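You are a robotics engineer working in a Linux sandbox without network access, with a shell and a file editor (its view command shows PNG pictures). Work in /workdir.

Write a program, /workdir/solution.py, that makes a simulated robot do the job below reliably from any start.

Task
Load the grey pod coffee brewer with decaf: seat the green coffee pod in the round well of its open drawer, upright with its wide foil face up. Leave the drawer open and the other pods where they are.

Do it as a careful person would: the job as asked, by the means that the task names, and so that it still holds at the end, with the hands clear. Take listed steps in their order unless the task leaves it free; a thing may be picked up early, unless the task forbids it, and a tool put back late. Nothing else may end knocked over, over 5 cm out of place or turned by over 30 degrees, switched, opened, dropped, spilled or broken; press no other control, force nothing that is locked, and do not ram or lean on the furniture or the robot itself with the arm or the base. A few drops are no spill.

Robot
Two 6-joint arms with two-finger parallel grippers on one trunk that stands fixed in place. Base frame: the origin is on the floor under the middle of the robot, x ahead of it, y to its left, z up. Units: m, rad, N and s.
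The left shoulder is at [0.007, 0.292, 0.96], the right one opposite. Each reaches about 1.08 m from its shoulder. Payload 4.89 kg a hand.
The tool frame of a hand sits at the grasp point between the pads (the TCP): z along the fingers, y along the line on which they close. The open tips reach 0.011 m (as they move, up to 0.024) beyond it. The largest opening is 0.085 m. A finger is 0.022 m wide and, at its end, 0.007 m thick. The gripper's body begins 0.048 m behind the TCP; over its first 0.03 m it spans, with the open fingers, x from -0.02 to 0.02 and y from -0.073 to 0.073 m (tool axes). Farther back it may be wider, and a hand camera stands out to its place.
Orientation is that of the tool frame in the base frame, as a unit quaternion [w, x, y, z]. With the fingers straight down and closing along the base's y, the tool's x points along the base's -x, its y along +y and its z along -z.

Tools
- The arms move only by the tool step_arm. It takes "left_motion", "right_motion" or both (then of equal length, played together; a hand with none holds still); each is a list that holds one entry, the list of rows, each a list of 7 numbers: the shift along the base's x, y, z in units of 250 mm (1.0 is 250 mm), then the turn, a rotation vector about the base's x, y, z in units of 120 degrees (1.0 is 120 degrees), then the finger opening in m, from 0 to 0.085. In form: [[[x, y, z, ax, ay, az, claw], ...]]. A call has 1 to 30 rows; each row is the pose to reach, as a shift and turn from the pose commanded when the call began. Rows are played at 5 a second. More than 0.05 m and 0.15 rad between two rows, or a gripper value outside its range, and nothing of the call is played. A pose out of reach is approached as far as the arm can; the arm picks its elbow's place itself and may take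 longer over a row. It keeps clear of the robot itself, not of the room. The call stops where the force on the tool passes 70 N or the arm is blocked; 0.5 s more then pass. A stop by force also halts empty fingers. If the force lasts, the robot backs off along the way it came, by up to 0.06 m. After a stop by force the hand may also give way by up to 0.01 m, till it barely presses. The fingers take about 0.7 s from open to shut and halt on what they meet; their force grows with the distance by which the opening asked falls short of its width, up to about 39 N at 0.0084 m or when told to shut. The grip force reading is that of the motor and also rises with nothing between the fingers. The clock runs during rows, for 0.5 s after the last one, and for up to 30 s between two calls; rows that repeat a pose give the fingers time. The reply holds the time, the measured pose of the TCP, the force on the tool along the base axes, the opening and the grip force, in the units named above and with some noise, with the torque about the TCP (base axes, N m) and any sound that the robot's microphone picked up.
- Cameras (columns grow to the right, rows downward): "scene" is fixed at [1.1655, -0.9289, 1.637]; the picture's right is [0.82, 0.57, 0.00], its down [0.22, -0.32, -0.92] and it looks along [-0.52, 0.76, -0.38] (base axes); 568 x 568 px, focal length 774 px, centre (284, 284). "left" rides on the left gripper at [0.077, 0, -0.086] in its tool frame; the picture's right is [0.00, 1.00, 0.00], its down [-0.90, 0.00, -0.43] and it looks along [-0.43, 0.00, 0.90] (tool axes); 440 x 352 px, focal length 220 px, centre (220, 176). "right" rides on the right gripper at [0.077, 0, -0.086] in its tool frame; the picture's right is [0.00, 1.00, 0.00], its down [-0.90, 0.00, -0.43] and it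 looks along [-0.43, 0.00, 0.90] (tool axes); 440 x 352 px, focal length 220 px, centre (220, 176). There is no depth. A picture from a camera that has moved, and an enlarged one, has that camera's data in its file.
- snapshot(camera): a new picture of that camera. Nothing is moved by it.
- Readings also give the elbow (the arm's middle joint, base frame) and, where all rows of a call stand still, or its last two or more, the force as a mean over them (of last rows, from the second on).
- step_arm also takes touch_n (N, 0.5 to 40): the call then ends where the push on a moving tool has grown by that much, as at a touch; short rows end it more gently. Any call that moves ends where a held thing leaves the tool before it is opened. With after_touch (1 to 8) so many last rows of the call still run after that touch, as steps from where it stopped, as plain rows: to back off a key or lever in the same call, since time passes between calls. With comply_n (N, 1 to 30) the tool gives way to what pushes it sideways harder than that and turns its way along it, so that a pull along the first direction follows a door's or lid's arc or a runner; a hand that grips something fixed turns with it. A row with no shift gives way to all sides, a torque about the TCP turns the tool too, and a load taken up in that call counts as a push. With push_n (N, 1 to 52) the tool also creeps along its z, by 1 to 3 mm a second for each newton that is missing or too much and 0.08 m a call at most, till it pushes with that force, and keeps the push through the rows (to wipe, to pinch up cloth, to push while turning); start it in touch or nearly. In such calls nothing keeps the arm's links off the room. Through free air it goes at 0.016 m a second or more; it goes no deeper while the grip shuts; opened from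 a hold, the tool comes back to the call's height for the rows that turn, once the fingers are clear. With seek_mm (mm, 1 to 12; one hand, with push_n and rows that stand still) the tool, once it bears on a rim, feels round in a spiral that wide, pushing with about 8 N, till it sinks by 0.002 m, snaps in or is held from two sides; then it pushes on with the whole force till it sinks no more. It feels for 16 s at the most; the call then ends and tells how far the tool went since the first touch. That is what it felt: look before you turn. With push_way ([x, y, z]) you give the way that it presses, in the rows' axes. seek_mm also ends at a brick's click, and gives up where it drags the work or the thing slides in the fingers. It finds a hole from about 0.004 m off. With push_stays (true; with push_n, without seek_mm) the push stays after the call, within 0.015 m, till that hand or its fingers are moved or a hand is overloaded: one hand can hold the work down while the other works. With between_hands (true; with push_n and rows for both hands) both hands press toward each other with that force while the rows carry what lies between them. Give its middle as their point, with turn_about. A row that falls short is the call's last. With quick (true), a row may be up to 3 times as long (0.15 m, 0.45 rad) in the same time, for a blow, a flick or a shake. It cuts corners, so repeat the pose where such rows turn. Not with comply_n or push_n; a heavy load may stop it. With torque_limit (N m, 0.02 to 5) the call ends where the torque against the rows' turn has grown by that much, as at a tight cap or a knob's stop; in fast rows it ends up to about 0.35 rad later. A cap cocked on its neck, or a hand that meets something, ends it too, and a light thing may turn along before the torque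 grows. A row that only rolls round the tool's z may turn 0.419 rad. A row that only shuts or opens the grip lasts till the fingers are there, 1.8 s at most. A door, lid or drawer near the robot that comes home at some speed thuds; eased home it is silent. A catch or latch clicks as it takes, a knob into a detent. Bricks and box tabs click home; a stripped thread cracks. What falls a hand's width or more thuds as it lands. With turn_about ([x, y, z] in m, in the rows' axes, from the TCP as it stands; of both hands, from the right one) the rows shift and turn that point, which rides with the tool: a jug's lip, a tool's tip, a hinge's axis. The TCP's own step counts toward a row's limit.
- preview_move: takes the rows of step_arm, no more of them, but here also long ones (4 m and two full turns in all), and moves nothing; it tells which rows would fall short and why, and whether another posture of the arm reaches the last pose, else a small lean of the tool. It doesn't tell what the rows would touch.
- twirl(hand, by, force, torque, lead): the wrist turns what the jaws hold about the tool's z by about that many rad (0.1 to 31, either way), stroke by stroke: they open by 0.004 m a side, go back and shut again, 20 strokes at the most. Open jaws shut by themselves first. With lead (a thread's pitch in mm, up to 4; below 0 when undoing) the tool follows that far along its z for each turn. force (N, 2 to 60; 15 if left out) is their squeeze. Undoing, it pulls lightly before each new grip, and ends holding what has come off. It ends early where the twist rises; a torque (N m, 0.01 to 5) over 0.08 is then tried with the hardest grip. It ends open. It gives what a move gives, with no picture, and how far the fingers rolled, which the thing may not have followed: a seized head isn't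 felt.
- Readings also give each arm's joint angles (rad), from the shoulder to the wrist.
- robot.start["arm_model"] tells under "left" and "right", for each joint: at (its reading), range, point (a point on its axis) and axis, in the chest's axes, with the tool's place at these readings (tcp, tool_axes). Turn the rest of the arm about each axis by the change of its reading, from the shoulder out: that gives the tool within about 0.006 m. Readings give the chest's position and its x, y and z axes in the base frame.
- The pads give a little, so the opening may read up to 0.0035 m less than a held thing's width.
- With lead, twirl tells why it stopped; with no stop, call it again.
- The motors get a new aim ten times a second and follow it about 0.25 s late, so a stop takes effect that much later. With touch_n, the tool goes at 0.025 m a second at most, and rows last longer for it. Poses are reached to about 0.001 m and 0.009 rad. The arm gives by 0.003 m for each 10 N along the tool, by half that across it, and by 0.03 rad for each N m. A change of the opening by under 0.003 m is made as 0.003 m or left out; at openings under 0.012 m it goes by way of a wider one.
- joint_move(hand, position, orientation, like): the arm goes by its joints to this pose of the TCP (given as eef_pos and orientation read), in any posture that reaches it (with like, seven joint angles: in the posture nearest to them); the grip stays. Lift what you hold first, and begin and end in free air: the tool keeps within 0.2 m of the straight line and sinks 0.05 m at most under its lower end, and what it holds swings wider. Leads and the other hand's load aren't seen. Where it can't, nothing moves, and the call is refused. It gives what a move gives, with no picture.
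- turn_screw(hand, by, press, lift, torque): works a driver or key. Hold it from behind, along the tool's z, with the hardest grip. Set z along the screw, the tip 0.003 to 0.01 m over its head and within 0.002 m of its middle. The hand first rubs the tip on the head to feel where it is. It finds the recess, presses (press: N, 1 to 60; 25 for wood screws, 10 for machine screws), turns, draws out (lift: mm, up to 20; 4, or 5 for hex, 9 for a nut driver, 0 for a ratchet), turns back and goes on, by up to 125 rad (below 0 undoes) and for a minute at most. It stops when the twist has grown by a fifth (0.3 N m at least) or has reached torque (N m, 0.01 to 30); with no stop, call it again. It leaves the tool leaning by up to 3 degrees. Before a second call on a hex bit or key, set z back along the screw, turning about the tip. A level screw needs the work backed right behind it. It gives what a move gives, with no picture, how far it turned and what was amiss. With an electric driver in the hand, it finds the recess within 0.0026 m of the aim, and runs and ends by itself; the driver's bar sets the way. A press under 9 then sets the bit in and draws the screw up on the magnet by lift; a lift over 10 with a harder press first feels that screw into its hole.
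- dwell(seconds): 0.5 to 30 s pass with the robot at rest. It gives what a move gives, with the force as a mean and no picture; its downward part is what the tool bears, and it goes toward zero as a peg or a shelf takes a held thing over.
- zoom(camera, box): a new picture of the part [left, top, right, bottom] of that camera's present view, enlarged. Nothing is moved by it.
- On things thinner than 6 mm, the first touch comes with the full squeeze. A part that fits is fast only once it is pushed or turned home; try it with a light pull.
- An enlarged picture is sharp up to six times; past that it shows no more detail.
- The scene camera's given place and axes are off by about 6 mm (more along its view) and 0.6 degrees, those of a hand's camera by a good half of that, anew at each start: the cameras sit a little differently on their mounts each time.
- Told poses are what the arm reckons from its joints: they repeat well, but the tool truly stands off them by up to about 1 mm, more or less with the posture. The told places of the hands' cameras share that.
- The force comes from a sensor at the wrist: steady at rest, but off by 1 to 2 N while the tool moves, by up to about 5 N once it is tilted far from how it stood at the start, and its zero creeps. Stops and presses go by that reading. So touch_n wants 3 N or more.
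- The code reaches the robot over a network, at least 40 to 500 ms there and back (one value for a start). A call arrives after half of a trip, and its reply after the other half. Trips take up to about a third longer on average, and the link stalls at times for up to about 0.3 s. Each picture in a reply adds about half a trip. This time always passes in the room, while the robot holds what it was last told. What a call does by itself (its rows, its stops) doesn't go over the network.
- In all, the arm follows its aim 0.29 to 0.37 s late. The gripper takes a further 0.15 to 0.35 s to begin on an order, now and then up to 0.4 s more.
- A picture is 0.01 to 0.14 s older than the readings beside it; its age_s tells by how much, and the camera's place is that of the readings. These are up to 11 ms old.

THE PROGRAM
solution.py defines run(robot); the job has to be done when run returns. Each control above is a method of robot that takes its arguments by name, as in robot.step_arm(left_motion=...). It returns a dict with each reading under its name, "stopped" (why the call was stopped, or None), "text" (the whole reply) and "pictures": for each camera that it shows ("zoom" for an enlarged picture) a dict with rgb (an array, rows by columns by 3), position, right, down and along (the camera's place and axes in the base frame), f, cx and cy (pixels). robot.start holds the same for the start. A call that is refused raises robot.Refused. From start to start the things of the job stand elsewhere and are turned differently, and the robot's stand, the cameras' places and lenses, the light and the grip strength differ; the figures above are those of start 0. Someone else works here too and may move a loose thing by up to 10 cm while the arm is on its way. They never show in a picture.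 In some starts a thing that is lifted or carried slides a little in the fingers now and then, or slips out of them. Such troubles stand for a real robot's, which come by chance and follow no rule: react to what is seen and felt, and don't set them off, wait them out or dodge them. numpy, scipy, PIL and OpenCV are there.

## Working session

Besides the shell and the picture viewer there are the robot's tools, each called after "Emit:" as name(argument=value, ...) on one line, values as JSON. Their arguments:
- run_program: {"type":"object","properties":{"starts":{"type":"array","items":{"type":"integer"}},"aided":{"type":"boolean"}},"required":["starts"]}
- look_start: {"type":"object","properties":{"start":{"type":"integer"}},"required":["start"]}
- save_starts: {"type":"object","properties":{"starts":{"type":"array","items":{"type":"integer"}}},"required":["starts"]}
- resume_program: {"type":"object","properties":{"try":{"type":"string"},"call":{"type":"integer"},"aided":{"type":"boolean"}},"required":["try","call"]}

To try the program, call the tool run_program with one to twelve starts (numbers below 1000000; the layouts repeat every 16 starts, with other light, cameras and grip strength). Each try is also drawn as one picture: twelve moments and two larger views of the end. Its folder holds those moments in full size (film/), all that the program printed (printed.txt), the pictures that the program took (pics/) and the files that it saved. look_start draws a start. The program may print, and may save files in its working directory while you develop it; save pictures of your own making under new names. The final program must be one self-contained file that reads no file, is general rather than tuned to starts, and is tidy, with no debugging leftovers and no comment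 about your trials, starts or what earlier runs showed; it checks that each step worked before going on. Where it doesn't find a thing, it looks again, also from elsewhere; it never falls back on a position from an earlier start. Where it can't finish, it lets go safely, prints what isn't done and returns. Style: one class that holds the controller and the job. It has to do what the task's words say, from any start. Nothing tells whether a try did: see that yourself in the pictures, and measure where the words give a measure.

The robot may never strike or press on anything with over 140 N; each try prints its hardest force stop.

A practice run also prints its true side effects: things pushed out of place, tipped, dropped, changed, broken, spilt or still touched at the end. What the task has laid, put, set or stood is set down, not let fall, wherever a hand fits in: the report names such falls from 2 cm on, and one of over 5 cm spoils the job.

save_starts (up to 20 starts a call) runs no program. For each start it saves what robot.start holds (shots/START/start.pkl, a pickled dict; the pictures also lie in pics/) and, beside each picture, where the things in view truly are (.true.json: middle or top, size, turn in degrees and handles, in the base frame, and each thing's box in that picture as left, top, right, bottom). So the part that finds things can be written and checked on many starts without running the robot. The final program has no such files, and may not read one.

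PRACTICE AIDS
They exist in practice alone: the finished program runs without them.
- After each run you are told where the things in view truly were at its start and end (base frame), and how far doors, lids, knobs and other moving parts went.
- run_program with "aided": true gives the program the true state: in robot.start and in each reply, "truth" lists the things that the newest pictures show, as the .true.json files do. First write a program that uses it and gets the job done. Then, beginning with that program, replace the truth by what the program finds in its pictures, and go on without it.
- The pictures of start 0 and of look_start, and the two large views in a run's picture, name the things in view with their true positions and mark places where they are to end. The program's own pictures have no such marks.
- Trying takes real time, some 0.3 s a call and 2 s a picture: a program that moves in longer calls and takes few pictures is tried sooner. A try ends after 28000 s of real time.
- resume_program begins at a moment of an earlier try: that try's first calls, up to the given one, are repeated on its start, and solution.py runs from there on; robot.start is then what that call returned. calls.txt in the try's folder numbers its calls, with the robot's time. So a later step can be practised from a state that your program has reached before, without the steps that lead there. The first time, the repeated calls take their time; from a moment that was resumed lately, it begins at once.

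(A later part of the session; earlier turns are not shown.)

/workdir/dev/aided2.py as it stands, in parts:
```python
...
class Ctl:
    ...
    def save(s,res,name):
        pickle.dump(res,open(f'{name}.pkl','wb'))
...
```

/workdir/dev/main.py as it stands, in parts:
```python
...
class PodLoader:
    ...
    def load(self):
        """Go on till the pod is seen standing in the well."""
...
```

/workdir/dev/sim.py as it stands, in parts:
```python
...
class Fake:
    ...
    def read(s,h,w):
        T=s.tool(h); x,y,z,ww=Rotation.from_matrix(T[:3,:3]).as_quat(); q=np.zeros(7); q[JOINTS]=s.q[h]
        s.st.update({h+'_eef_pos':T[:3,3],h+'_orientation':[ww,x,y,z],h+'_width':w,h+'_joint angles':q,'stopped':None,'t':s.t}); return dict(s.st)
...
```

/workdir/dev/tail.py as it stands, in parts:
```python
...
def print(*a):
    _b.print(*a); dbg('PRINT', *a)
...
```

```bash
cd /workdir; sed -n 680,1000p dev/main.py; cat runs/024_start53/calls.txt | head -60; cat runs/024_start53/printed.txt
```

```text
        cost = self.costs(stops, spheres)
        return poses, np.where((askew <= 0.25) & (gap < 0.015), cost + 12 * askew, np.inf)

    def before_drawer(self, poses):
        """Where the hand rises to on its way to these poses in the drawer."""
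        return shifted(poses, 0.15 * self.brewer[:3, 0] + 0.06 * UP)

    def seat_poses(self, grip):
        """Poses of the hand that stand the pod in the well, and their costs."""
        seat, out = self.brewer[:3, 3], self.brewer[:3, 0]
        headings, tilts = heading_of(-out) + np.radians(np.arange(-15, 16, 5)), np.radians(np.arange(26, 53))
        poses, cost = self.placings(grip, seat, seat[2] + TRAY[5], headings, tilts, UPRIGHT)
        cost += self.costs([self.before_drawer(poses)], hand_spheres(2 * POD_RIM))
        return poses, cost + 3 * abs(poses[:, :3, 1] @ out)

    def seat_costs(self):
        """For each lean of a deep hold, how hard it is to seat the pod so."""
        holds = backed(frame(POD_HALF * UP, tool_axes(0, SEAT_LEANS)), DEEP)
        costs = [self.seat_poses(np.linalg.inv(hold))[1].min() for hold in holds]
        return costs + 3 * (SEAT_LEANS - SEAT_LEANS[0])

    def reach_costs(self, grasps):
        """How hard it is to come to each of these grasps and to lift the pod from there."""
        coming = self.costs([backed(grasps, 0.09), backed(grasps, 0.04), grasps], hand_spheres(OPEN))
        leaving = self.costs([grasps, shifted(grasps, LIFT * UP)], hand_spheres(2 * POD_RIM))
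        return np.maximum(coming, leaving) - grasps[:, :3, 2] @ self.inward

    def drawer_grasps(self):
        """Like pod_grasps, for a pod that is askew in the drawer: pinches just over the tray."""
        axis, out = self.pod[:3, 2], self.brewer[:3, 0]
        headings, tilts, along = grid(heading_of(-out) + np.radians(np.arange(-30, 31, 10)),
                                      np.radians([28, 35, 42]), [0, 0.007, 0.014]).T
        axes = tool_axes(headings, tilts)
        aims = self.pod[:3, 3] + np.outer(along, axis if axis[2] > -0.45 else -axis)  # its higher end
        aims[:, 2] = self.brewer[2, 3] + TRAY[5] + 0.0015
        holds = np.linalg.inv(self.pod) @ frame(aims - axes @ FINGER_CORNER, axes)
        skew = abs((axes[:, :, 0] * [1, 1, 0]) @ axis * (axes[:, :, 1] @ axis))
        return holds, np.full(len(holds), 0.040), 8 * skew - 60 * along

    def grasps(self):
        """Ways to hold the pod where it is, the widths held, and how hard it is to take it and go on."""
        if self.in_drawer(self.pod[:3, 3]):
            holds, widths, cost = self.drawer_grasps()
        else:
            holds, widths, cost = pod_grasps()
            direct = np.repeat(self.seat_costs(), len(HEADINGS))
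            cost[:len(direct)] = np.minimum(direct, cost[:len(direct)])
        return holds, widths, cost + self.reach_costs(self.pod @ holds)

    def handy_spot(self):
        """A spot of open counter before the brewer that the hand gets to from many sides."""
        spots = to_world(self.brewer, grid(np.arange(0.1, 0.4, 0.03), np.arange(-0.2, 0.3, 0.03), [0]))
        spots[:, 2] = self.counter
        room = np.minimum(self.free_around(spots), 0.13)
        spots = spots[room > room.max() - 0.02]
        hands = frame(spots[:, None] + 2 * POD_HALF * UP, tool_axes(HEADINGS[::3], SEAT_LEANS[1]))
        effort = np.minimum(self.reach_costs(hands.reshape(-1, 4, 4)), 3).reshape(len(spots), -1).mean(1)
        return spots[(effort + 2 * np.linalg.norm(spots - self.tool()[:3, 3], axis=1)).argmin()]

    # Finding

    def in_drawer(self, centre):
        return np.linalg.norm(centre - self.brewer[:3, 3]) < 0.06

    def glimpse(self, views):
        """Roughly where the pod is, from a green patch of its size in the drawer or on the counter."""
        for view in views:
            for hull in green_patches(view):
                ray = view["axes"] @ np.r_[((hull.min(0) + hull.max(0)) / 2 - view["middle"]) / view["f"], 1]
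                for floor, reach in ((self.brewer[2, 3], 0.05), (self.counter, 0.9)):
                    distance = (floor + POD_HALF - view["eye"][2]) / min(ray[2], -1e-3)
                    centre = view["eye"] + distance * ray
                    size = np.ptp(hull @ CIRCLE.T, axis=0).mean() * distance / view["f"]
                    if 0.025 < size < 0.075 and np.linalg.norm(centre - self.brewer[:3, 3]) < reach:
                        return centre if floor == self.counter else self.brewer[:3, 3] + POD_HALF * UP
        return None

    def survey(self):
        """Find the brewer and map the counter, choose the hand and put the other one aside."""
        pictures, views = self.robot.start["pictures"], []
        for hand in SIDES:
            told = make_view(pictures[hand], np.zeros(3))
            self.mounts[hand] = mount_error(told, self.tool(hand), self.state[f"{hand}_width"])
            views.append(make_view(pictures[hand], self.mounts[hand]))
        self.opening, fits = 0.085, []
        for heading, tilt, spread in ((0, 0.6, 0.2), (0.4, 0.7, 0.17), (-0.4, 0.7, 0.17), (0, 0.45, 0.28)):
            for hand, side in SIDES.items():
                self.move([frame([0.36, side * spread, self.height], tool_axes(heading, tilt))], TRAVEL, hand)
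                views.append(self.look(hand))
            fits.append(find_brewer(views[-2:]))
            if fits[-1][0] > 0.5:
                break
        share, brewer = best_first(fits)[0]
        if share < 0.4:
            raise RuntimeError("the brewer was not found")
        self.brewer = brewer
        seat, out = self.brewer[:3, 3], self.brewer[:3, 0]
        self.counter = seat[2] + BREWER[:, 2].min()
        self.free, lines = map_counter(views, self.counter, seat + 0.15 * out)
        walls = leaning(lines + np.arange(4) * np.pi / 2, 0)[:, :, 0]
        self.inward = walls[(walls @ out).argmin()]

        centre = self.glimpse(views[::-1] + [self.look("scene")])
        ahead = [*(seat + 0.2 * out)[:2], self.counter]
        self.pod = frame(ahead if centre is None else centre, np.eye(3))
        self.hand = "left" if self.pod[1, 3] < seat[1] else "right"
        self.change_hands()
        self.opening = OPEN

    def measure_pod(self, centre):
        """The pod's pose, from two close pictures that agree, or None."""
        views = []
        for tilt in (0.15, 0.7):
            view = self.view_of(centre, tilt, 0.25, views)
            centre = None if view is None else self.glimpse([view])
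            if centre is None:
                return None
            views.append(view)
        rests = [(0, UPRIGHT), (0, OVERTURNED)] + [(heading, LYING) for heading in HEADINGS[::4]]
        guesses = [frame(centre, leaning(*rest)) for rest in rests]
        if self.in_drawer(centre):
            guesses += [shifted(guess, offset) for guess in guesses[:2] for offset in ring(0.006, 0)[::8]]
        return fit_pod(views, self.brewer, guesses, 0.03, 0.5)

    def find_pod(self):
        """Look for the pod from here, then from all over the counter and with either hand."""
        around = to_world(self.brewer, np.c_[[0.2, 0.15, 0.1, 0.3, 0.0], [0, 0.3, -0.2, 0.5, 0.2], [0] * 5])
        around[:, 2] = self.counter
        for _ in SIDES:
            for target in [None, None, self.pod[:3, 3], *around, self.brewer[:3, 3]]:
                view = self.look() if target is None else self.view_of(target, 0.3, 0.4)
                centre = self.glimpse(([] if view is None else [view]) + [self.look("scene")])
                pod = None if centre is None else self.measure_pod(centre)
                if pod is not None:
                    self.pod = at_rest(pod, heading_of(self.inward))
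                    lowest = to_world(self.pod, POD_HULL)[:, 2].min()
                    self.counter = lowest if abs(lowest - self.counter) < 0.01 else self.counter
                    return
            self.change_hands()
        raise RuntimeError("it was not found")

    def in_seat(self, pod, leeway=0.006):
        """Whether a pod stands foil up in the well, within so much of its floor."""
        offset = to_local(self.brewer, pod[:3, 3]) - POD_HALF * UP
        return abs(offset[:2]).max() < 0.011 and abs(offset[2]) < leeway and pod[2, 2] > np.cos(0.25)

    def check_grip(self, view):
        """See how the pod sits in the fingers now; tells whether it was seen there."""
        pod = fit_pod([view], self.brewer, [self.tool() @ self.grip], 0.003, 0.15)
        if pod is not None:
            self.pod, self.grip = pod, np.linalg.inv(self.tool()) @ pod
        return pod is not None

    # The job

    def let_go(self):
        self.set_fingers(OPEN)
        self.grip = None
        self.move([backed(self.tool(), 0.07)], CARRY)

    def choose_hand(self):
        """Change hands if the other one gets on much better with the pod; gives its grasps."""
        working, grasps = self.hand, {}
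        for self.hand in (OTHER[working], working):
            grasps[self.hand] = self.grasps()
        if grasps[OTHER[working]][2].min() + 2 < grasps[working][2].min():
            self.change_hands()
        return grasps[self.hand]

    def close_in(self, hold):
        """Bring the open fingers round the pod, with an eye on it; tells whether they got there."""
        hidden = self.in_drawer(self.pod[:3, 3])  # behind the front plate
        for leeway, gap in ((0.012, 0.045), (0.005, 0.0), (0.004, None)):
            pod = self.pod if hidden else fit_pod([self.look()], self.brewer, [self.pod], 0.008, 0.02)
            if pod is None or apart(pod, self.pod)[0] > leeway:
                print("The pod is not where it was.")
                return False
            self.pod = shifted(self.pod, pod[:3, 3] - self.pod[:3, 3])
            if gap is not None and not self.move([backed(self.pod @ hold, gap)], CREEP, touch_n=6):
                print("The hand was stopped on its way to the pod.")
                self.failed.append(self.pod @ hold)
                return False
        return True

    def pinch(self, hold, width):
        """Close the fingers; tells whether they hold the pod as planned."""
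        self.grip = np.linalg.inv(self.tool()) @ self.pod
        self.set_fingers(width - SQUEEZE)
        gripped = self.holding() and (self.in_drawer(self.pod[:3, 3]) or self.check_grip(self.look()))
        if gripped and np.linalg.norm((self.grip @ hold)[:3, 3]) < 0.006:
            return True
        print("The pod is not well between the fingers.")
        self.failed.append(self.tool())
        return False

    def pick_up(self):
        """Take the pod, if possible in a way that lets it be seated; back off if that fails."""
        holds, widths, cost = self.choose_hand()
        grasps = self.pod @ holds
        k = self.go(backed(grasps, 0.09), cost + 0.2 * apart(self.tool(), grasps)[1])
        if k is None:
            print("The hand found no way to the pod.")
        elif self.close_in(holds[k]) and self.pinch(holds[k], widths[k]):
            self.move([shifted(self.tool(), LIFT * UP)], CARRY)
        else:
            self.let_go()

    def lower(self, pose):
        """Lower the pod to this pose of the hand, or till it touches; tells whether it is down."""
        self.move([pose], CREEP, touch_n=4)
        return self.holding() and self.tool()[2, 3] < pose[2, 3] + 0.009

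    def seat_pose(self):
        """The best pose for seating the pod as it is held now, or None."""
        poses, cost = self.seat_poses(self.grip)
        cost += np.minimum(3 * apart(self.tool(), poses)[1], 0.5)
        return poses[cost.argmin()] if np.isfinite(cost.min()) else None

    def seat_pod(self):
        """Carry the pod to the drawer and stand it in the well, if it's held securely for that."""
        self.check_grip(self.look())
        pose = self.seat_pose()
        if pose is None or to_world(self.grip, POD_HALF * UP)[0, 2] > SHALLOW - 0.003:
            return
        front = self.before_drawer(pose)
        self.go([shifted(front, (self.tool()[2, 3] - front[2, 3]) * UP)])
        if not self.holding() or self.go([front]) is None:
            return
        for height, pace in ((0.06, CARRY), (0.025, CREEP)):
            if not self.move([shifted(pose, height * UP)], pace):
                return
            view = self.look()
            self.check_grip(view)
            share, brewer = fit_outline([view], brewer_outline, self.brewer, [0.004] * 3 + [1e-5, 1e-5, 0.02],
                                        (0.005, 0.004, 0.003, 0.002, 0.0015, 0.001))
            self.brewer = brewer if share > 0.35 else self.brewer
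            pose = self.seat_pose()
            if pose is None:
                return
        if self.lower(pose):
            self.check_grip(self.look())
            if self.in_seat(self.tool() @ self.grip, 0.017):
                return self.let_go()
        if self.holding():
            print("The pod did not go down into the well.")
            self.move([shifted(self.tool(), 0.06 * UP)], CREEP)

    def put_aside(self):
        """Put the pod down on open counter, as near to upright as the hold allows."""
        self.check_grip(self.look())
        spot, tilts = self.handy_spot(), np.radians(np.arange(-64, 65, 4))
        for rest in (UPRIGHT, LYING, OVERTURNED):
            poses, cost = self.placings(self.grip, spot, self.counter, HEADINGS, tilts, rest)
            cost += 0.3 * apart(self.tool(), poses)[1]
            if rest == LYING:
                from_foil = tool_axes(heading_of(-(poses @ self.grip)[:, :3, 2]), SEAT_LEANS[0])
                cost += np.minimum(self.reach_costs(frame(spot + 2 * POD_HALF * UP, from_foil)), 6)
            k = self.go(shifted(poses, LIFT * UP), cost)
            if k is not None and self.lower(poses[k]):
                self.pod = self.tool() @ self.grip
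                return self.let_go()
            if not self.holding():
                return

    def load(self):
        """Go on till the pod is seen standing in the well."""
        self.survey()
        for _ in range(ROUNDS):
            self.find_pod()
            if self.in_seat(self.pod):
                print("The green pod stands in the well, foil up.")
                return
            self.pick_up()
            for carry in (self.seat_pod, self.seat_pod, self.put_aside, self.put_aside):
                if self.holding():
                    carry()
            if self.holding():
                raise RuntimeError("no place was found to put the pod")
            if self.grip is not None:
                print("The pod slipped out of the fingers.")
                self.pod = frame([*self.tool()[:2, 3], self.counter], np.eye(3))
                self.grip, self.opening = None, OPEN
                self.state = self.robot.dwell(seconds=1.0)
        raise RuntimeError("it did not get into the well")

    def withdraw(self):
        """Set down whatever is still held, and take the hand out of the way."""
        if self.holding():
            self.lower(shifted(self.tool(), (self.counter - self.tool()[2, 3]) * UP))
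            self.let_go()
        if self.brewer is not None:
            self.park()


def run(robot):
    loader = PodLoader(robot)
    try:
        loader.load()
    except RuntimeError as trouble:
        print(f"The green pod is not seated: {trouble}.")
    loader.withdraw()
1 2.4 s step_arm
2 2.5 s snapshot
3 4.5 s step_arm
4 4.5 s snapshot
5 5.9 s snapshot
6 8.2 s step_arm
7 8.3 s snapshot
8 8.4 s snapshot
9 11.4 s step_arm
10 11.5 s snapshot
11 13.7 s step_arm
12 13.8 s snapshot
13 18.2 s step_arm
14 18.3 s snapshot
15 19.5 s step_arm
16 20.8 s step_arm
17 20.9 s snapshot
18 21.0 s snapshot
19 22.8 s step_arm
20 22.9 s snapshot
21 25.5 s step_arm
22 25.5 s snapshot
23 29.8 s step_arm
24 29.8 s snapshot
25 32.4 s step_arm
26 32.5 s snapshot
27 35.1 s step_arm
28 35.2 s snapshot
29 37.1 s step_arm
30 37.1 s snapshot
31 38.6 s step_arm
32 38.7 s snapshot
33 40.5 s step_arm
34 42.1 s dwell
35 42.1 s snapshot
36 42.2 s snapshot
37 42.3 s snapshot
38 42.4 s snapshot
39 45.1 s step_arm
40 45.2 s snapshot
41 45.3 s snapshot
42 47.6 s step_arm
43 47.6 s snapshot
44 47.7 s snapshot
45 50.8 s step_arm
46 50.9 s snapshot
47 51.0 s snapshot
48 54.8 s step_arm
49 54.8 s snapshot
50 55.0 s snapshot
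51 60.5 s step_arm
52 60.5 s snapshot
53 60.6 s snapshot
54 64.8 s step_arm
55 64.8 s snapshot
56 64.9 s snapshot
57 68.0 s step_arm
58 68.0 s snapshot
59 68.1 s snapshot
60 72.9 s step_arm
The pod is not where it was.
The pod slipped out of the fingers.
The green pod is not seated: it was not found.
```

```bash
cd /workdir; ls runs/024_start53/pics | head -80; ls runs/024_start53/film; cat dev/tail.py; cat dev/lg.py
```

```text
000_left.json
000_left.png
000_right.json
000_right.png
000_scene.json
000_scene.png
002_left.json
002_left.png
004_right.json
004_right.png
005_scene.json
005_scene.png
007_right.json
007_right.png
008_scene.json
008_scene.png
010_right.json
010_right.png
013_right.json
013_right.png
015_right.json
015_right.png
019_right.json
019_right.png
020_scene.json
020_scene.png
022_right.json
022_right.png
024_right.json
024_right.png
027_right.json
027_right.png
029_right.json
029_right.png
032_right.json
032_right.png
034_right.json
034_right.png
036_right.json
036_right.png
040_right.json
040_right.png
041_scene.json
041_scene.png
042_right.json
042_right.png
043_scene.json
043_scene.png
045_right.json
045_right.png
046_scene.json
046_scene.png
048_right.json
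048_right.png
049_scene.json
049_scene.png
051_right.json
051_right.png
052_scene.json
052_scene.png
054_right.json
054_right.png
055_scene.json
055_scene.png
058_right.json
058_right.png
059_scene.json
059_scene.png
061_right.json
061_right.png
062_scene.json
062_scene.png
064_right.json
064_right.png
065_scene.json
065_scene.png
067_left.json
067_left.png
068_scene.json
068_scene.png
00_0s.png
01_14s.png
02_21s.png
03_40s.png
04_45s.png
05_55s.png
06_61s.png
07_73s.png
08_80s.png
09_93s.png
10_98s.png
11_106s.png


import time as _time, builtins as _b
_log = open('log.txt', 'w')
np.set_printoptions(precision=3, suppress=True, linewidth=200)
_L = []
def dbg(*a):
    _b.print(f"[{_L[0].state['t']:.1f} cpu {_time.process_time():.1f}]" if _L else '', *a, file=_log, flush=True)
def print(*a):
    _b.print(*a); dbg('PRINT', *a)
def _pose(p):
    if p is None: return 'None'
    z = p[:3, 2]
    return f"{p[:3,3]} z:(hd {np.degrees(heading_of(z)):.0f} pol {np.degrees(np.arccos(np.clip(z[2],-1,1))):.0f}) xz {p[2,0]:.2f}"
def _truth(r):
    for t in r.get('truth', []):
        if t['name'] == 'coffee pod' and t['yaw'] != 180.0: return f"TRUE {t['centre']} tilt {t['tilt']}"
    return ''
def _wrap():
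    g = globals(); P = PodLoader
    fo, fp, fb = g['fit_outline'], g['fit_pod'], g['find_brewer']; shares = []
    def fit_outline(v, o, p, d, r, *a):
        s = fo(v, o, p, d, r, *a); shares.append(s[0])
        if o is brewer_outline and len(v) == 1: dbg('  brewer refit', round(s[0], 2), s[1][:3, 3], round(np.degrees(heading_of(-s[1][:3, 0])), 1))
        return s
    def fit_pod(v, *a):
        shares.clear(); p = fp(v, *a); dbg('  fit_pod', len(v), _pose(p), np.round(max(shares or [0]), 2), _L[1]); return p
    def find_brewer(v):
        s = fb(v); dbg('brewer', round(s[0], 2), s[1][:3, 3], round(np.degrees(heading_of(-s[1][:3, 0])), 1)); return s
    g.update(fit_outline=fit_outline, fit_pod=fit_pod, find_brewer=find_brewer)
    st, ini, rt = P.step, P.__init__, P.route_to
    def init(s, robot): ini(s, robot); _L[:] = [s, '', 0]
    def step(s, rows, hand, **o):
        ok = st(s, rows, hand, **o); r = s.state
        extra = [l for l in r['text'].split('\n') if not l.startswith(('left_', 'right_', 'chest', 't:', 'right joints', 'left joints'))]
        dbg('  step', hand[0], len(rows), _pose(s.tool(hand)), 'w', r[hand + '_width'], 'g', r[hand + '_grip_force'], 'q', np.round(np.array(r[hand + '_joint angles'])[JOINTS], 1), ' '.join(extra)[:160]); return ok
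    def look(s, camera=None):
        camera = camera or s.hand; r = s.robot.snapshot(camera=camera); _L[2] += 1; _L[1] = f"pic {_L[2]} " + _truth(r)
        return make_view(r['pictures'][camera], s.mounts[camera])
    def route_to(s, goal):
        r = rt(s, goal)
        if r is None: dbg('  no route', _pose(goal))
        return r
    P.__init__, P.step, P.look, P.route_to = init, step, look, route_to
    for n in ('find_pod', 'pick_up', 'seat_pod', 'put_aside', 'let_go', 'measure_pod', 'change_hands'):
        def w(s, *a, _f=getattr(P, n), _n=n):
            if _n == 'change_hands': import pickle; pickle.dump((s.free, s.inward), open('map.pkl', 'wb'))
            dbg(_n, *a, *((s.hand, s.inward, s.counter) if _n == 'find_pod' else ())); return _f(s, *a)
        setattr(P, n, w)
_wrap()
import sys,glob,re
for d in sorted(glob.glob(f'/workdir/runs/{int(sys.argv[1]):03d}_*'),key=lambda d:int(d.split('start')[-1])):
    if len(sys.argv)>2 and d.split('start')[-1] not in sys.argv[2:]: continue
    L=open(d+'/log.txt').read().split('\n'); out=[]; low=1
    for l in L:
        t=l.split(' ')[0][1:]
        if '] brewer' in l: out.append(l.split('] ',1)[1])
        elif 'fit_pod 2' in l: out.append('pod'+(re.sub(r' +',' ',re.search(r'\[ ?[\d.-]+ +[\d.-]+ +[\d.]+ *\]',l).group(0))+re.search(r'pol (\d+)',l).group(1) if 'None' not in l else 'None')+'/'+l.split(' pic')[0].split()[-1])
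        elif 'fit_pod 1' in l:
            s=float(l.split(' pic')[0].split()[-1])
            if 'None' in l: out.append(f'miss{s}')
            else: low=min(low,s)
        elif 'left the tool' in l: out.append('SLIP@'+re.search(r'([\d.]+) *\] z',l).group(1))
        elif 'PRINT' in l and 'slipped' not in l and 'foil up' not in l: out.append(l.split('PRINT ')[1])
        elif 'no route' in l: out.append('noroute')
        elif re.search(r'\] (seat_pod|put_aside)',l): out.append(l.split()[-1])
        elif 'step' in l and re.search('reach|blocked|short|passed|clear',l): out.append('!'+l.split('] ')[-1][:100])
        elif 'RES' in l: out.append(l.split('RES')[1])
    print(d.split('_')[-1],L[-2].split(']')[0],f'low{low}',*out)
```

```bash
cd /workdir; python3 - <<'E'
from PIL import Image
import json
d='runs/024_start53/pics/'
names=['029_right','032_right','034_right','036_right','040_right','041_scene']
W=Image.new('RGB',(440*3,352*2+220))
for i,n in enumerate(names):
    im=Image.open(d+n+'.png').convert('RGB')
    W.paste(im,(440*(i%3),352*(i//3)))
    print(n, json.load(open(d+n+'.json')))
W.save('/tmp/m53.png')
E
```

```text
029_right {'position': [0.2937, -0.1132, 1.0211], 'right': [0.691, 0.7229, 0.0037], 'down': [0.3534, -0.3423, 0.8706], 'along': [0.6306, -0.6002, -0.4921], 'f': 219.7, 'cx': 220.0, 'cy': 176.0, 'age_s': 0.037}
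032_right {'position': [0.3127, -0.1308, 0.9832], 'right': [0.6907, 0.7231, 0.0029], 'down': [0.354, -0.3416, 0.8706], 'along': [0.6305, -0.6004, -0.492], 'f': 219.7, 'cx': 220.0, 'cy': 176.0, 'age_s': 0.027}
034_right {'position': [0.3126, -0.1308, 0.9833], 'right': [0.6907, 0.7231, 0.0029], 'down': [0.3539, -0.3415, 0.8707], 'along': [0.6305, -0.6005, -0.4918], 'f': 219.7, 'cx': 220.0, 'cy': 176.0, 'age_s': 0.033}
036_right {'position': [0.3126, -0.1307, 1.048], 'right': [0.691, 0.7229, 0.0026], 'down': [0.3542, -0.3417, 0.8705], 'along': [0.6302, -0.6006, -0.4921], 'f': 219.7, 'cx': 220.0, 'cy': 176.0, 'age_s': 0.013}
040_right {'position': [0.3428, -0.0737, 1.0486], 'right': [0.3507, 0.9365, -0.0022], 'down': [0.4627, -0.1712, 0.8698], 'along': [0.8141, -0.306, -0.4934], 'f': 219.7, 'cx': 220.0, 'cy': 176.0, 'age_s': 0.023}
041_scene {'position': [-0.115, -1.0367, 1.5191], 'right': [0.9013, -0.4332, 0.0], 'down': [-0.1101, -0.229, -0.9672], 'along': [0.419, 0.8717, -0.254], 'f': 780.3, 'cx': 284.0, 'cy': 284.0, 'age_s': 0.107}
```

View /tmp/m53.png

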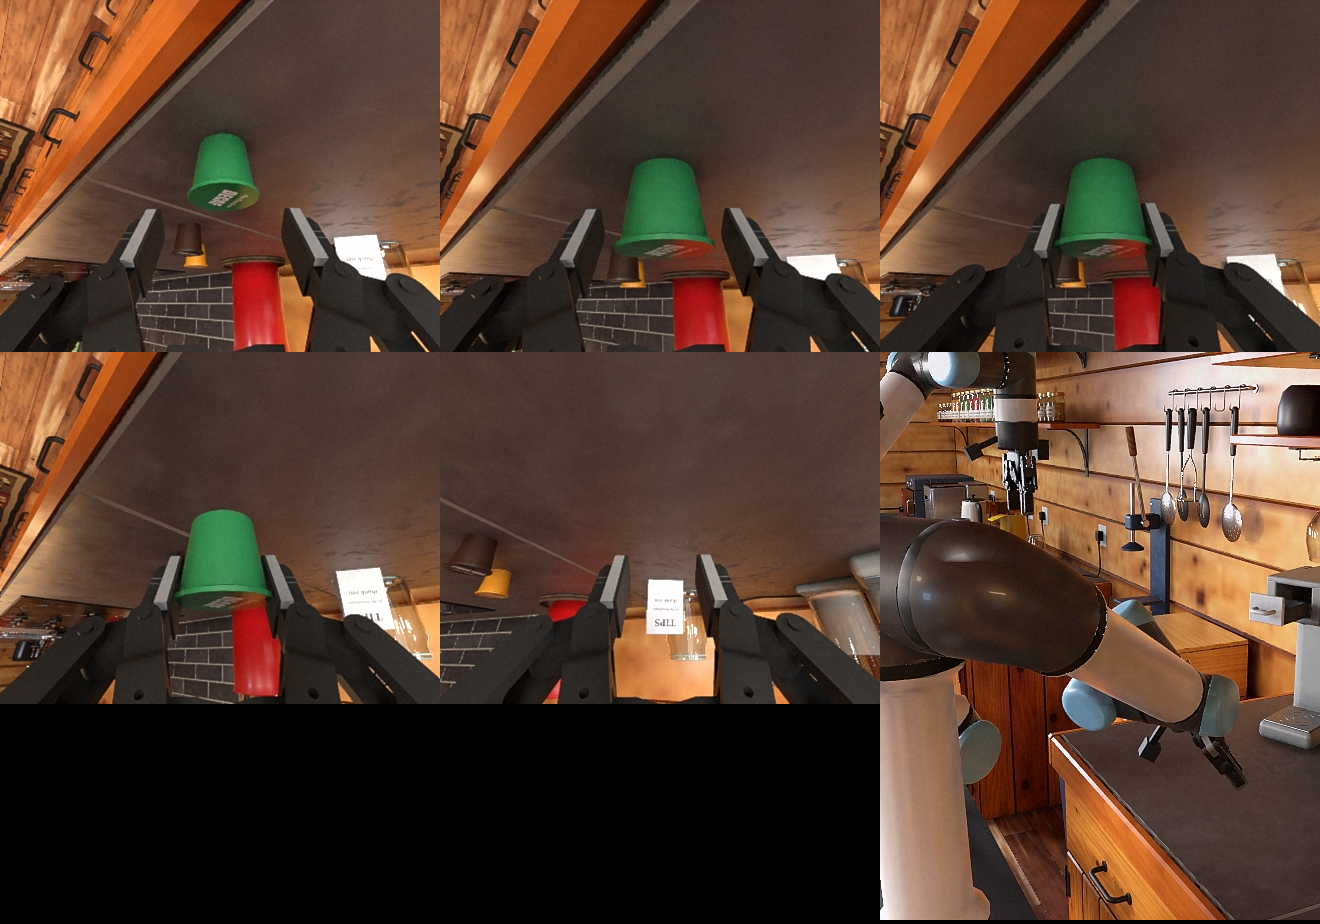

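```bash
cd /workdir; grep -l "left the tool" runs/*/log.txt | wc -l; f=$(grep -l "left the tool" runs/*/log.txt | tail -1); echo $f; grep -n -B6 -A14 "left the tool" $f | cut -c1-220 | head -60; ls runs | sed 's/_start/ /' | awk '{a[$1]=a[$1]" "$2} END{for(k in a) print k":"a[k]}' | sort
```

```text
19
runs/022_start40/log.txt
126-[143.0 cpu 21.1] RES at [  3. -11.  25.] [-0.9  0.3 -0.1]
127-[143.0 cpu 21.1] pick_up
128-[145.4 cpu 21.3]   step r 2 [0.675 0.139 1.298] z:(hd 49 pol 138) xz -0.67 w 0.0656 g 0.2 q [ 0.5  0.5  0.9  2.1  1.3 -0.3] 
129-[147.9 cpu 21.3]   step r 6 [0.695 0.163 1.264] z:(hd 49 pol 138) xz -0.67 w 0.0656 g 0.1 q [ 0.5  0.6  0.9  2.1  1.3 -0.3] 
130-[150.5 cpu 21.3]   step r 6 [0.715 0.185 1.231] z:(hd 50 pol 138) xz -0.67 w 0.0656 g 0.0 q [ 0.5  0.6  0.8  2.2  1.3 -0.2] 
131-[152.4 cpu 21.3]   step r 2 [0.714 0.185 1.232] z:(hd 49 pol 138) xz -0.67 w 0.038 g 21.6 q [ 0.5  0.6  0.8  2.2  1.4 -0.3] 
132:[153.6 cpu 21.3]   step r 3 [0.714 0.185 1.284] z:(hd 50 pol 138) xz -0.67 w 0.0332 g 0.0 q [ 0.5  0.7  0.6  2.   1.4 -0.3] stopped in row 3 (right hand): the held thing left the tool; the commanded pose is now the m
133-[155.2 cpu 21.3] find_pod right [0.687 0.726 0.   ] 0.9208136118969249
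134-[155.2 cpu 21.4] measure_pod [0.721 0.178 1.203]
135-[158.2 cpu 21.6]   step r 9 [0.637 0.154 1.334] z:(hd 17 pol 140) xz -0.64 w 0.0664 g 0.1 q [0.7 0.5 0.7 1.9 1.8 0.3] 
136-[160.5 cpu 21.9]   step r 6 [0.661 0.115 1.334] z:(hd 46 pol 140) xz -0.65 w 0.0664 g 0.1 q [ 0.5  0.4  0.8  2.   1.4 -0.2] 
137-[160.5 cpu 23.0]   fit_pod 2 [0.711 0.18  1.212] z:(hd 55 pol 110) xz -0.94 0.59 pic 53 TRUE [0.716, 0.185, 1.201] tilt 83
138-[160.5 cpu 23.0] RES at [ 2. -9. 29.] [-0.9  0.2 -0.3]
139-[160.5 cpu 23.0] pick_up
140-[163.2 cpu 23.3]   step r 2 [0.67  0.112 1.298] z:(hd 59 pol 138) xz -0.67 w 0.0664 g 0.0 q [ 0.4  0.4  0.9  2.   1.2 -0.5] 
141-[165.8 cpu 23.4]   step r 6 [0.685 0.138 1.264] z:(hd 59 pol 138) xz -0.67 w 0.0664 g 0.0 q [ 0.5  0.5  0.9  2.1  1.2 -0.5] 
142-[168.3 cpu 23.4]   step r 6 [0.701 0.164 1.231] z:(hd 59 pol 138) xz -0.67 w 0.0664 g 0.0 q [ 0.5  0.6  0.9  2.1  1.2 -0.4] 
143-[170.1 cpu 23.4]   step r 2 [0.701 0.164 1.231] z:(hd 59 pol 138) xz -0.67 w 0.0332 g 0.0 q [ 0.5  0.6  0.9  2.1  1.2 -0.4] 
144-[170.1 cpu 23.4] PRINT The pod is not well between the fingers.
145-[170.1 cpu 23.4] let_go
146-[171.8 cpu 23.4]   step r 2 [0.701 0.164 1.231] z:(hd 59 pol 138) xz -0.67 w 0.0664 g 0.0 q [ 0.5  0.6  0.9  2.1  1.2 -0.4] 
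--
207-[240.6 cpu 31.8] RES at [  5. -10.  31.] [-0.9  0.2 -0.3]
208-[240.6 cpu 31.8] pick_up
209-[243.3 cpu 32.2]   step r 2 [0.674 0.138 1.298] z:(hd 49 pol 138) xz -0.67 w 0.0664 g 0.0 q [ 0.5  0.5  0.9  2.1  1.3 -0.3] 
210-[245.8 cpu 32.2]   step r 6 [0.693 0.161 1.264] z:(hd 49 pol 138) xz -0.67 w 0.0664 g 0.1 q [ 0.5  0.5  0.9  2.1  1.3 -0.3] 
211-[248.4 cpu 32.2]   step r 6 [0.713 0.183 1.231] z:(hd 49 pol 138) xz -0.67 w 0.0664 g 0.1 q [ 0.5  0.6  0.8  2.2  1.4 -0.2] 
212-[250.9 cpu 32.2]   step r 2 [0.713 0.183 1.232] z:(hd 49 pol 138) xz -0.67 w 0.0368 g 17.6 q [ 0.5  0.6  0.8  2.2  1.4 -0.2] 
213:[252.0 cpu 32.2]   step r 3 [0.713 0.183 1.278] z:(hd 49 pol 138) xz -0.67 w 0.034 g 0.2 q [ 0.5  0.7  0.7  2.   1.4 -0.2] stopped in row 3 (right hand): the held thing left the tool; the commanded pose is now the me
214-[253.6 cpu 32.2] find_pod right [0.687 0.726 0.   ] 0.9208136118969249
215-[253.6 cpu 32.2] measure_pod [0.721 0.178 1.203]
216-[256.5 cpu 32.4]   step r 9 [0.637 0.154 1.335] z:(hd 17 pol 140) xz -0.64 w 0.066 g 0.1 q [0.7 0.5 0.7 1.9 1.8 0.3] 
217-[258.9 cpu 32.7]   step r 6 [0.66  0.115 1.334] z:(hd 46 pol 140) xz -0.64 w 0.066 g 0.1 q [ 0.5  0.4  0.8  2.   1.4 -0.2] 
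218-[258.9 cpu 33.8]   fit_pod 2 [0.713 0.182 1.211] z:(hd 55 pol 109) xz -0.95 0.61 pic 85 TRUE [0.717, 0.187, 1.201] tilt 83
219-[258.9 cpu 33.8] RES at [-0. -8. 29.] [-0.9  0.2 -0.3]
220-[258.9 cpu 33.8] pick_up
221-[261.6 cpu 34.1]   step r 2 [0.661 0.12  1.298] z:(hd 49 pol 138) xz -0.67 w 0.066 g 0.1 q [ 0.5  0.4  1.   2.1  1.3 -0.3] 
222-[264.1 cpu 34.1]   step r 6 [0.682 0.143 1.264] z:(hd 49 pol 138) xz -0.67 w 0.066 g 0.0 q [ 0.5  0.5  1.   2.2  1.3 -0.3] 
223-[266.7 cpu 34.1]   step r 6 [0.701 0.166 1.231] z:(hd 49 pol 138) xz -0.67 w 0.066 g 0.1 q [ 0.5  0.6  0.9  2.2  1.4 -0.3] 
224-[268.3 cpu 34.1]   step r 2 [0.701 0.166 1.231] z:(hd 49 pol 138) xz -0.67 w 0.034 g 0.2 q [ 0.5  0.6  0.9  2.2  1.4 -0.3] 
225-[268.3 cpu 34.1] PRINT The pod is not well between the fingers.
226-[268.3 cpu 34.1] let_go
227-[270.0 cpu 34.1]   step r 2 [0.701 0.166 1.231] z:(hd 49 pol 138) xz -0.67 w 0.066 g 0.0 q [ 0.5  0.6  0.9  2.2  1.4 -0.3] 
002: 1
003: 1
004: 1
005: 1 6
006: 0 7
007: 0 7
008: 10 11 2 3 4 5 8 9
009: 2
010: 1
011: 1
012: 1 3
013: 1
014: 16 17 18 20 23 27
015: 16 27 35 37 38 40 41 42 44 45 46 47
016: 27 42
017: 1 2 38 42
018: 35 40 46
019: 35 40 44 46
020: 40 46
021: 40 46
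022: 35 40 41
023: 40 41 45
024: 48 49 50 51 52 53 54 55
```

```bash
cd /workdir; cat > dev/slips.py <<'E'
import glob,re,sys,numpy as np
lo=int(sys.argv[1]) if len(sys.argv)>1 else 0
for f in sorted(glob.glob('runs/*/log.txt')):
    if int(f[5:8])<lo: continue
    L=open(f).read().split('\n')
    tg=None
    for i,l in enumerate(L):
        if 'step' in l and ' g ' in l:
            g=float(re.search(r' g ([-\d.]+)',l).group(1)); t=float(l.split(' ')[0][1:])
            if 'left the tool' in l:
                p=np.array(re.search(r'\[ ?([-\d. ]+)\] z',l).group(1).split(),float)
                nxt=next((m for m in L[i:] if 'fit_pod 2' in m and 'None' not in m),None)
                if nxt:
                    q=np.array(re.search(r'\[ ?([-\d. ]+)\] z',nxt).group(1).split(),float)
                    o=f"d {np.round(q[:2]-p[:2],2)} pol {re.search(r'pol (\d+)',nxt).group(1)}"
                else: o='LOST'
                print(f[5:-8],'since grip %.1f'%(t-tg[0] if tg else -1),'moved %.2f'%(np.linalg.norm(p-tg[1]) if tg else -1),p,'h %.2f'%(p[2]-0.96),o)
                tg=None
            elif g>8 and tg is None: tg=(t,np.array(re.search(r'\[ ?([-\d. ]+)\] z',l).group(1).split(),float))
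            elif g<3: tg=None
E
python3 dev/slips.py
```

```text
011_start1 since grip 4.8 moved 0.15 [ 0.422 -0.158  1.109] h 0.15 d [ 0.07 -0.02] pol 1
012_start1 since grip 2.1 moved 0.05 [ 0.455 -0.13   1.016] h 0.06 d [ 0.01 -0.01] pol 1
012_start1 since grip 22.2 moved 0.06 [ 0.464 -0.135  1.028] h 0.07 d [ 0.02 -0.03] pol 1
012_start1 since grip 7.4 moved 0.08 [ 0.476 -0.102  1.028] h 0.07 d [-0.05  0.04] pol 178
012_start1 since grip 9.3 moved 0.06 [ 0.423 -0.059  1.014] h 0.05 d [0.03 0.01] pol 178
012_start1 since grip 2.8 moved 0.06 [ 0.45  -0.045  1.014] h 0.05 d [-0.03 -0.  ] pol 178
012_start1 since grip 2.7 moved 0.06 [ 0.415 -0.044  1.013] h 0.05 LOST
013_start1 since grip 2.7 moved 0.06 [ 0.535 -0.127  1.017] h 0.06 LOST
014_start16 since grip 11.6 moved 0.42 [0.701 0.128 1.29 ] h 0.33 d [-0.02 -0.08] pol 179
014_start16 since grip 5.4 moved 0.07 [ 0.766 -0.015  1.013] h 0.05 d [ 0.03 -0.04] pol 178
014_start16 since grip 2.5 moved 0.04 [ 0.743 -0.003  1.01 ] h 0.05 d [0.25 0.03] pol 82
014_start23 since grip 7.0 moved 0.23 [0.479 0.018 1.023] h 0.06 d [ 0.02 -0.05] pol 83
015_start27 since grip 3.7 moved 0.15 [ 0.405 -0.303  1.022] h 0.06 d [-0.05 -0.09] pol 84
015_start27 since grip 1.5 moved 0.06 [ 0.351 -0.411  1.015] h 0.05 d [0.06 0.06] pol 83
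015_start27 since grip 6.1 moved 0.13 [ 0.448 -0.322  1.077] h 0.12 d [0.05 0.11] pol 81
015_start27 since grip 4.2 moved 0.17 [ 0.487 -0.229  1.112] h 0.15 d [ 0.05 -0.03] pol 83
015_start27 since grip 1.5 moved 0.07 [ 0.436 -0.262  1.012] h 0.05 d [0.15 0.07] pol 84
015_start27 since grip 5.5 moved 0.17 [ 0.493 -0.096  1.037] h 0.08 d [ 0.04 -0.08] pol 178
015_start27 since grip 1.5 moved 0.07 [ 0.451 -0.005  1.012] h 0.05 d [-0.06  0.06] pol 178
015_start27 since grip 6.9 moved 0.09 [0.445 0.085 1.03 ] h 0.07 d [-0.1   0.12] pol 178
015_start27 since grip 1.4 moved 0.06 [0.414 0.114 1.013] h 0.05 d [ 0.01 -0.  ] pol 80
015_start27 since grip 4.6 moved 0.10 [0.418 0.117 1.049] h 0.09 d [ 0.   -0.06] pol 83
015_start38 since grip 3.0 moved 0.16 [ 0.505 -0.187  1.097] h 0.14 d [-0.13  0.03] pol 84
015_start42 since grip 8.1 moved 0.32 [0.499 0.008 1.165] h 0.21 d [-0.11 -0.06] pol 179
015_start42 since grip 2.4 moved 0.06 [0.434 0.068 1.013] h 0.05 d [-0.03  0.09] pol 179
016_start27 since grip 6.1 moved 0.10 [ 0.397 -0.358  1.016] h 0.06 LOST
016_start42 since grip 6.3 moved 0.11 [ 0.502 -0.071  1.017] h 0.06 d [-0.   -0.03] pol 81
016_start42 since grip 5.4 moved 0.17 [0.422 0.054 1.011] h 0.05 d [ 0.02 -0.08] pol 1
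016_start42 since grip 5.7 moved 0.06 [0.438 0.037 1.015] h 0.05 d [0.11 0.03] pol 83
016_start42 since grip 2.2 moved 0.06 [0.558 0.068 1.013] h 0.05 d [-0.01 -0.  ] pol 2
016_start42 since grip 2.4 moved 0.06 [0.438 0.041 1.017] h 0.06 d [-0.08  0.04] pol 179
016_start42 since grip 2.3 moved 0.06 [0.425 0.053 1.01 ] h 0.05 d [-0.08  0.08] pol 179
016_start42 since grip 5.9 moved 0.07 [0.417 0.033 1.014] h 0.05 LOST
017_start1 since grip -1.0 moved -1.00 [ 0.52  -0.058  0.958] h -0.00 d [0.01 0.  ] pol 1
017_start1 since grip -1.0 moved -1.00 [ 0.52  -0.058  1.023] h 0.06 d [0.01 0.  ] pol 1
017_start2 since grip 5.2 moved 0.08 [ 0.52  -0.098  1.025] h 0.06 d [-0.1  -0.03] pol 179
017_start38 since grip 1.7 moved 0.07 [ 0.519 -0.06   1.024] h 0.06 d [ 0.11 -0.01] pol 180
017_start42 since grip -1.0 moved -1.00 [ 0.52  -0.059  0.959] h -0.00 d [-0. -0.] pol 2
017_start42 since grip -1.0 moved -1.00 [ 0.52  -0.059  0.997] h 0.04 d [-0. -0.] pol 2
017_start42 since grip 7.1 moved 0.07 [ 0.52  -0.06   1.023] h 0.06 d [ 0.01 -0.08] pol 82
017_start42 since grip 4.2 moved 0.07 [ 0.514 -0.153  1.015] h 0.05 d [0.11 0.06] pol 83
017_start42 since grip 6.3 moved 0.07 [ 0.52  -0.06   1.024] h 0.06 d [ 0.02 -0.03] pol 1
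017_start42 since grip 6.2 moved 0.07 [ 0.52  -0.096  1.024] h 0.06 d [0.01 0.05] pol 1
021_start40 since grip 1.3 moved 0.05 [0.713 0.183 1.285] h 0.32 d [-0.01 -0.  ] pol 45
022_start40 since grip 1.2 moved 0.05 [0.714 0.185 1.284] h 0.32 d [-0.   -0.01] pol 110
022_start40 since grip 1.1 moved 0.05 [0.713 0.183 1.278] h 0.32 d [ 0. -0.] pol 109
```

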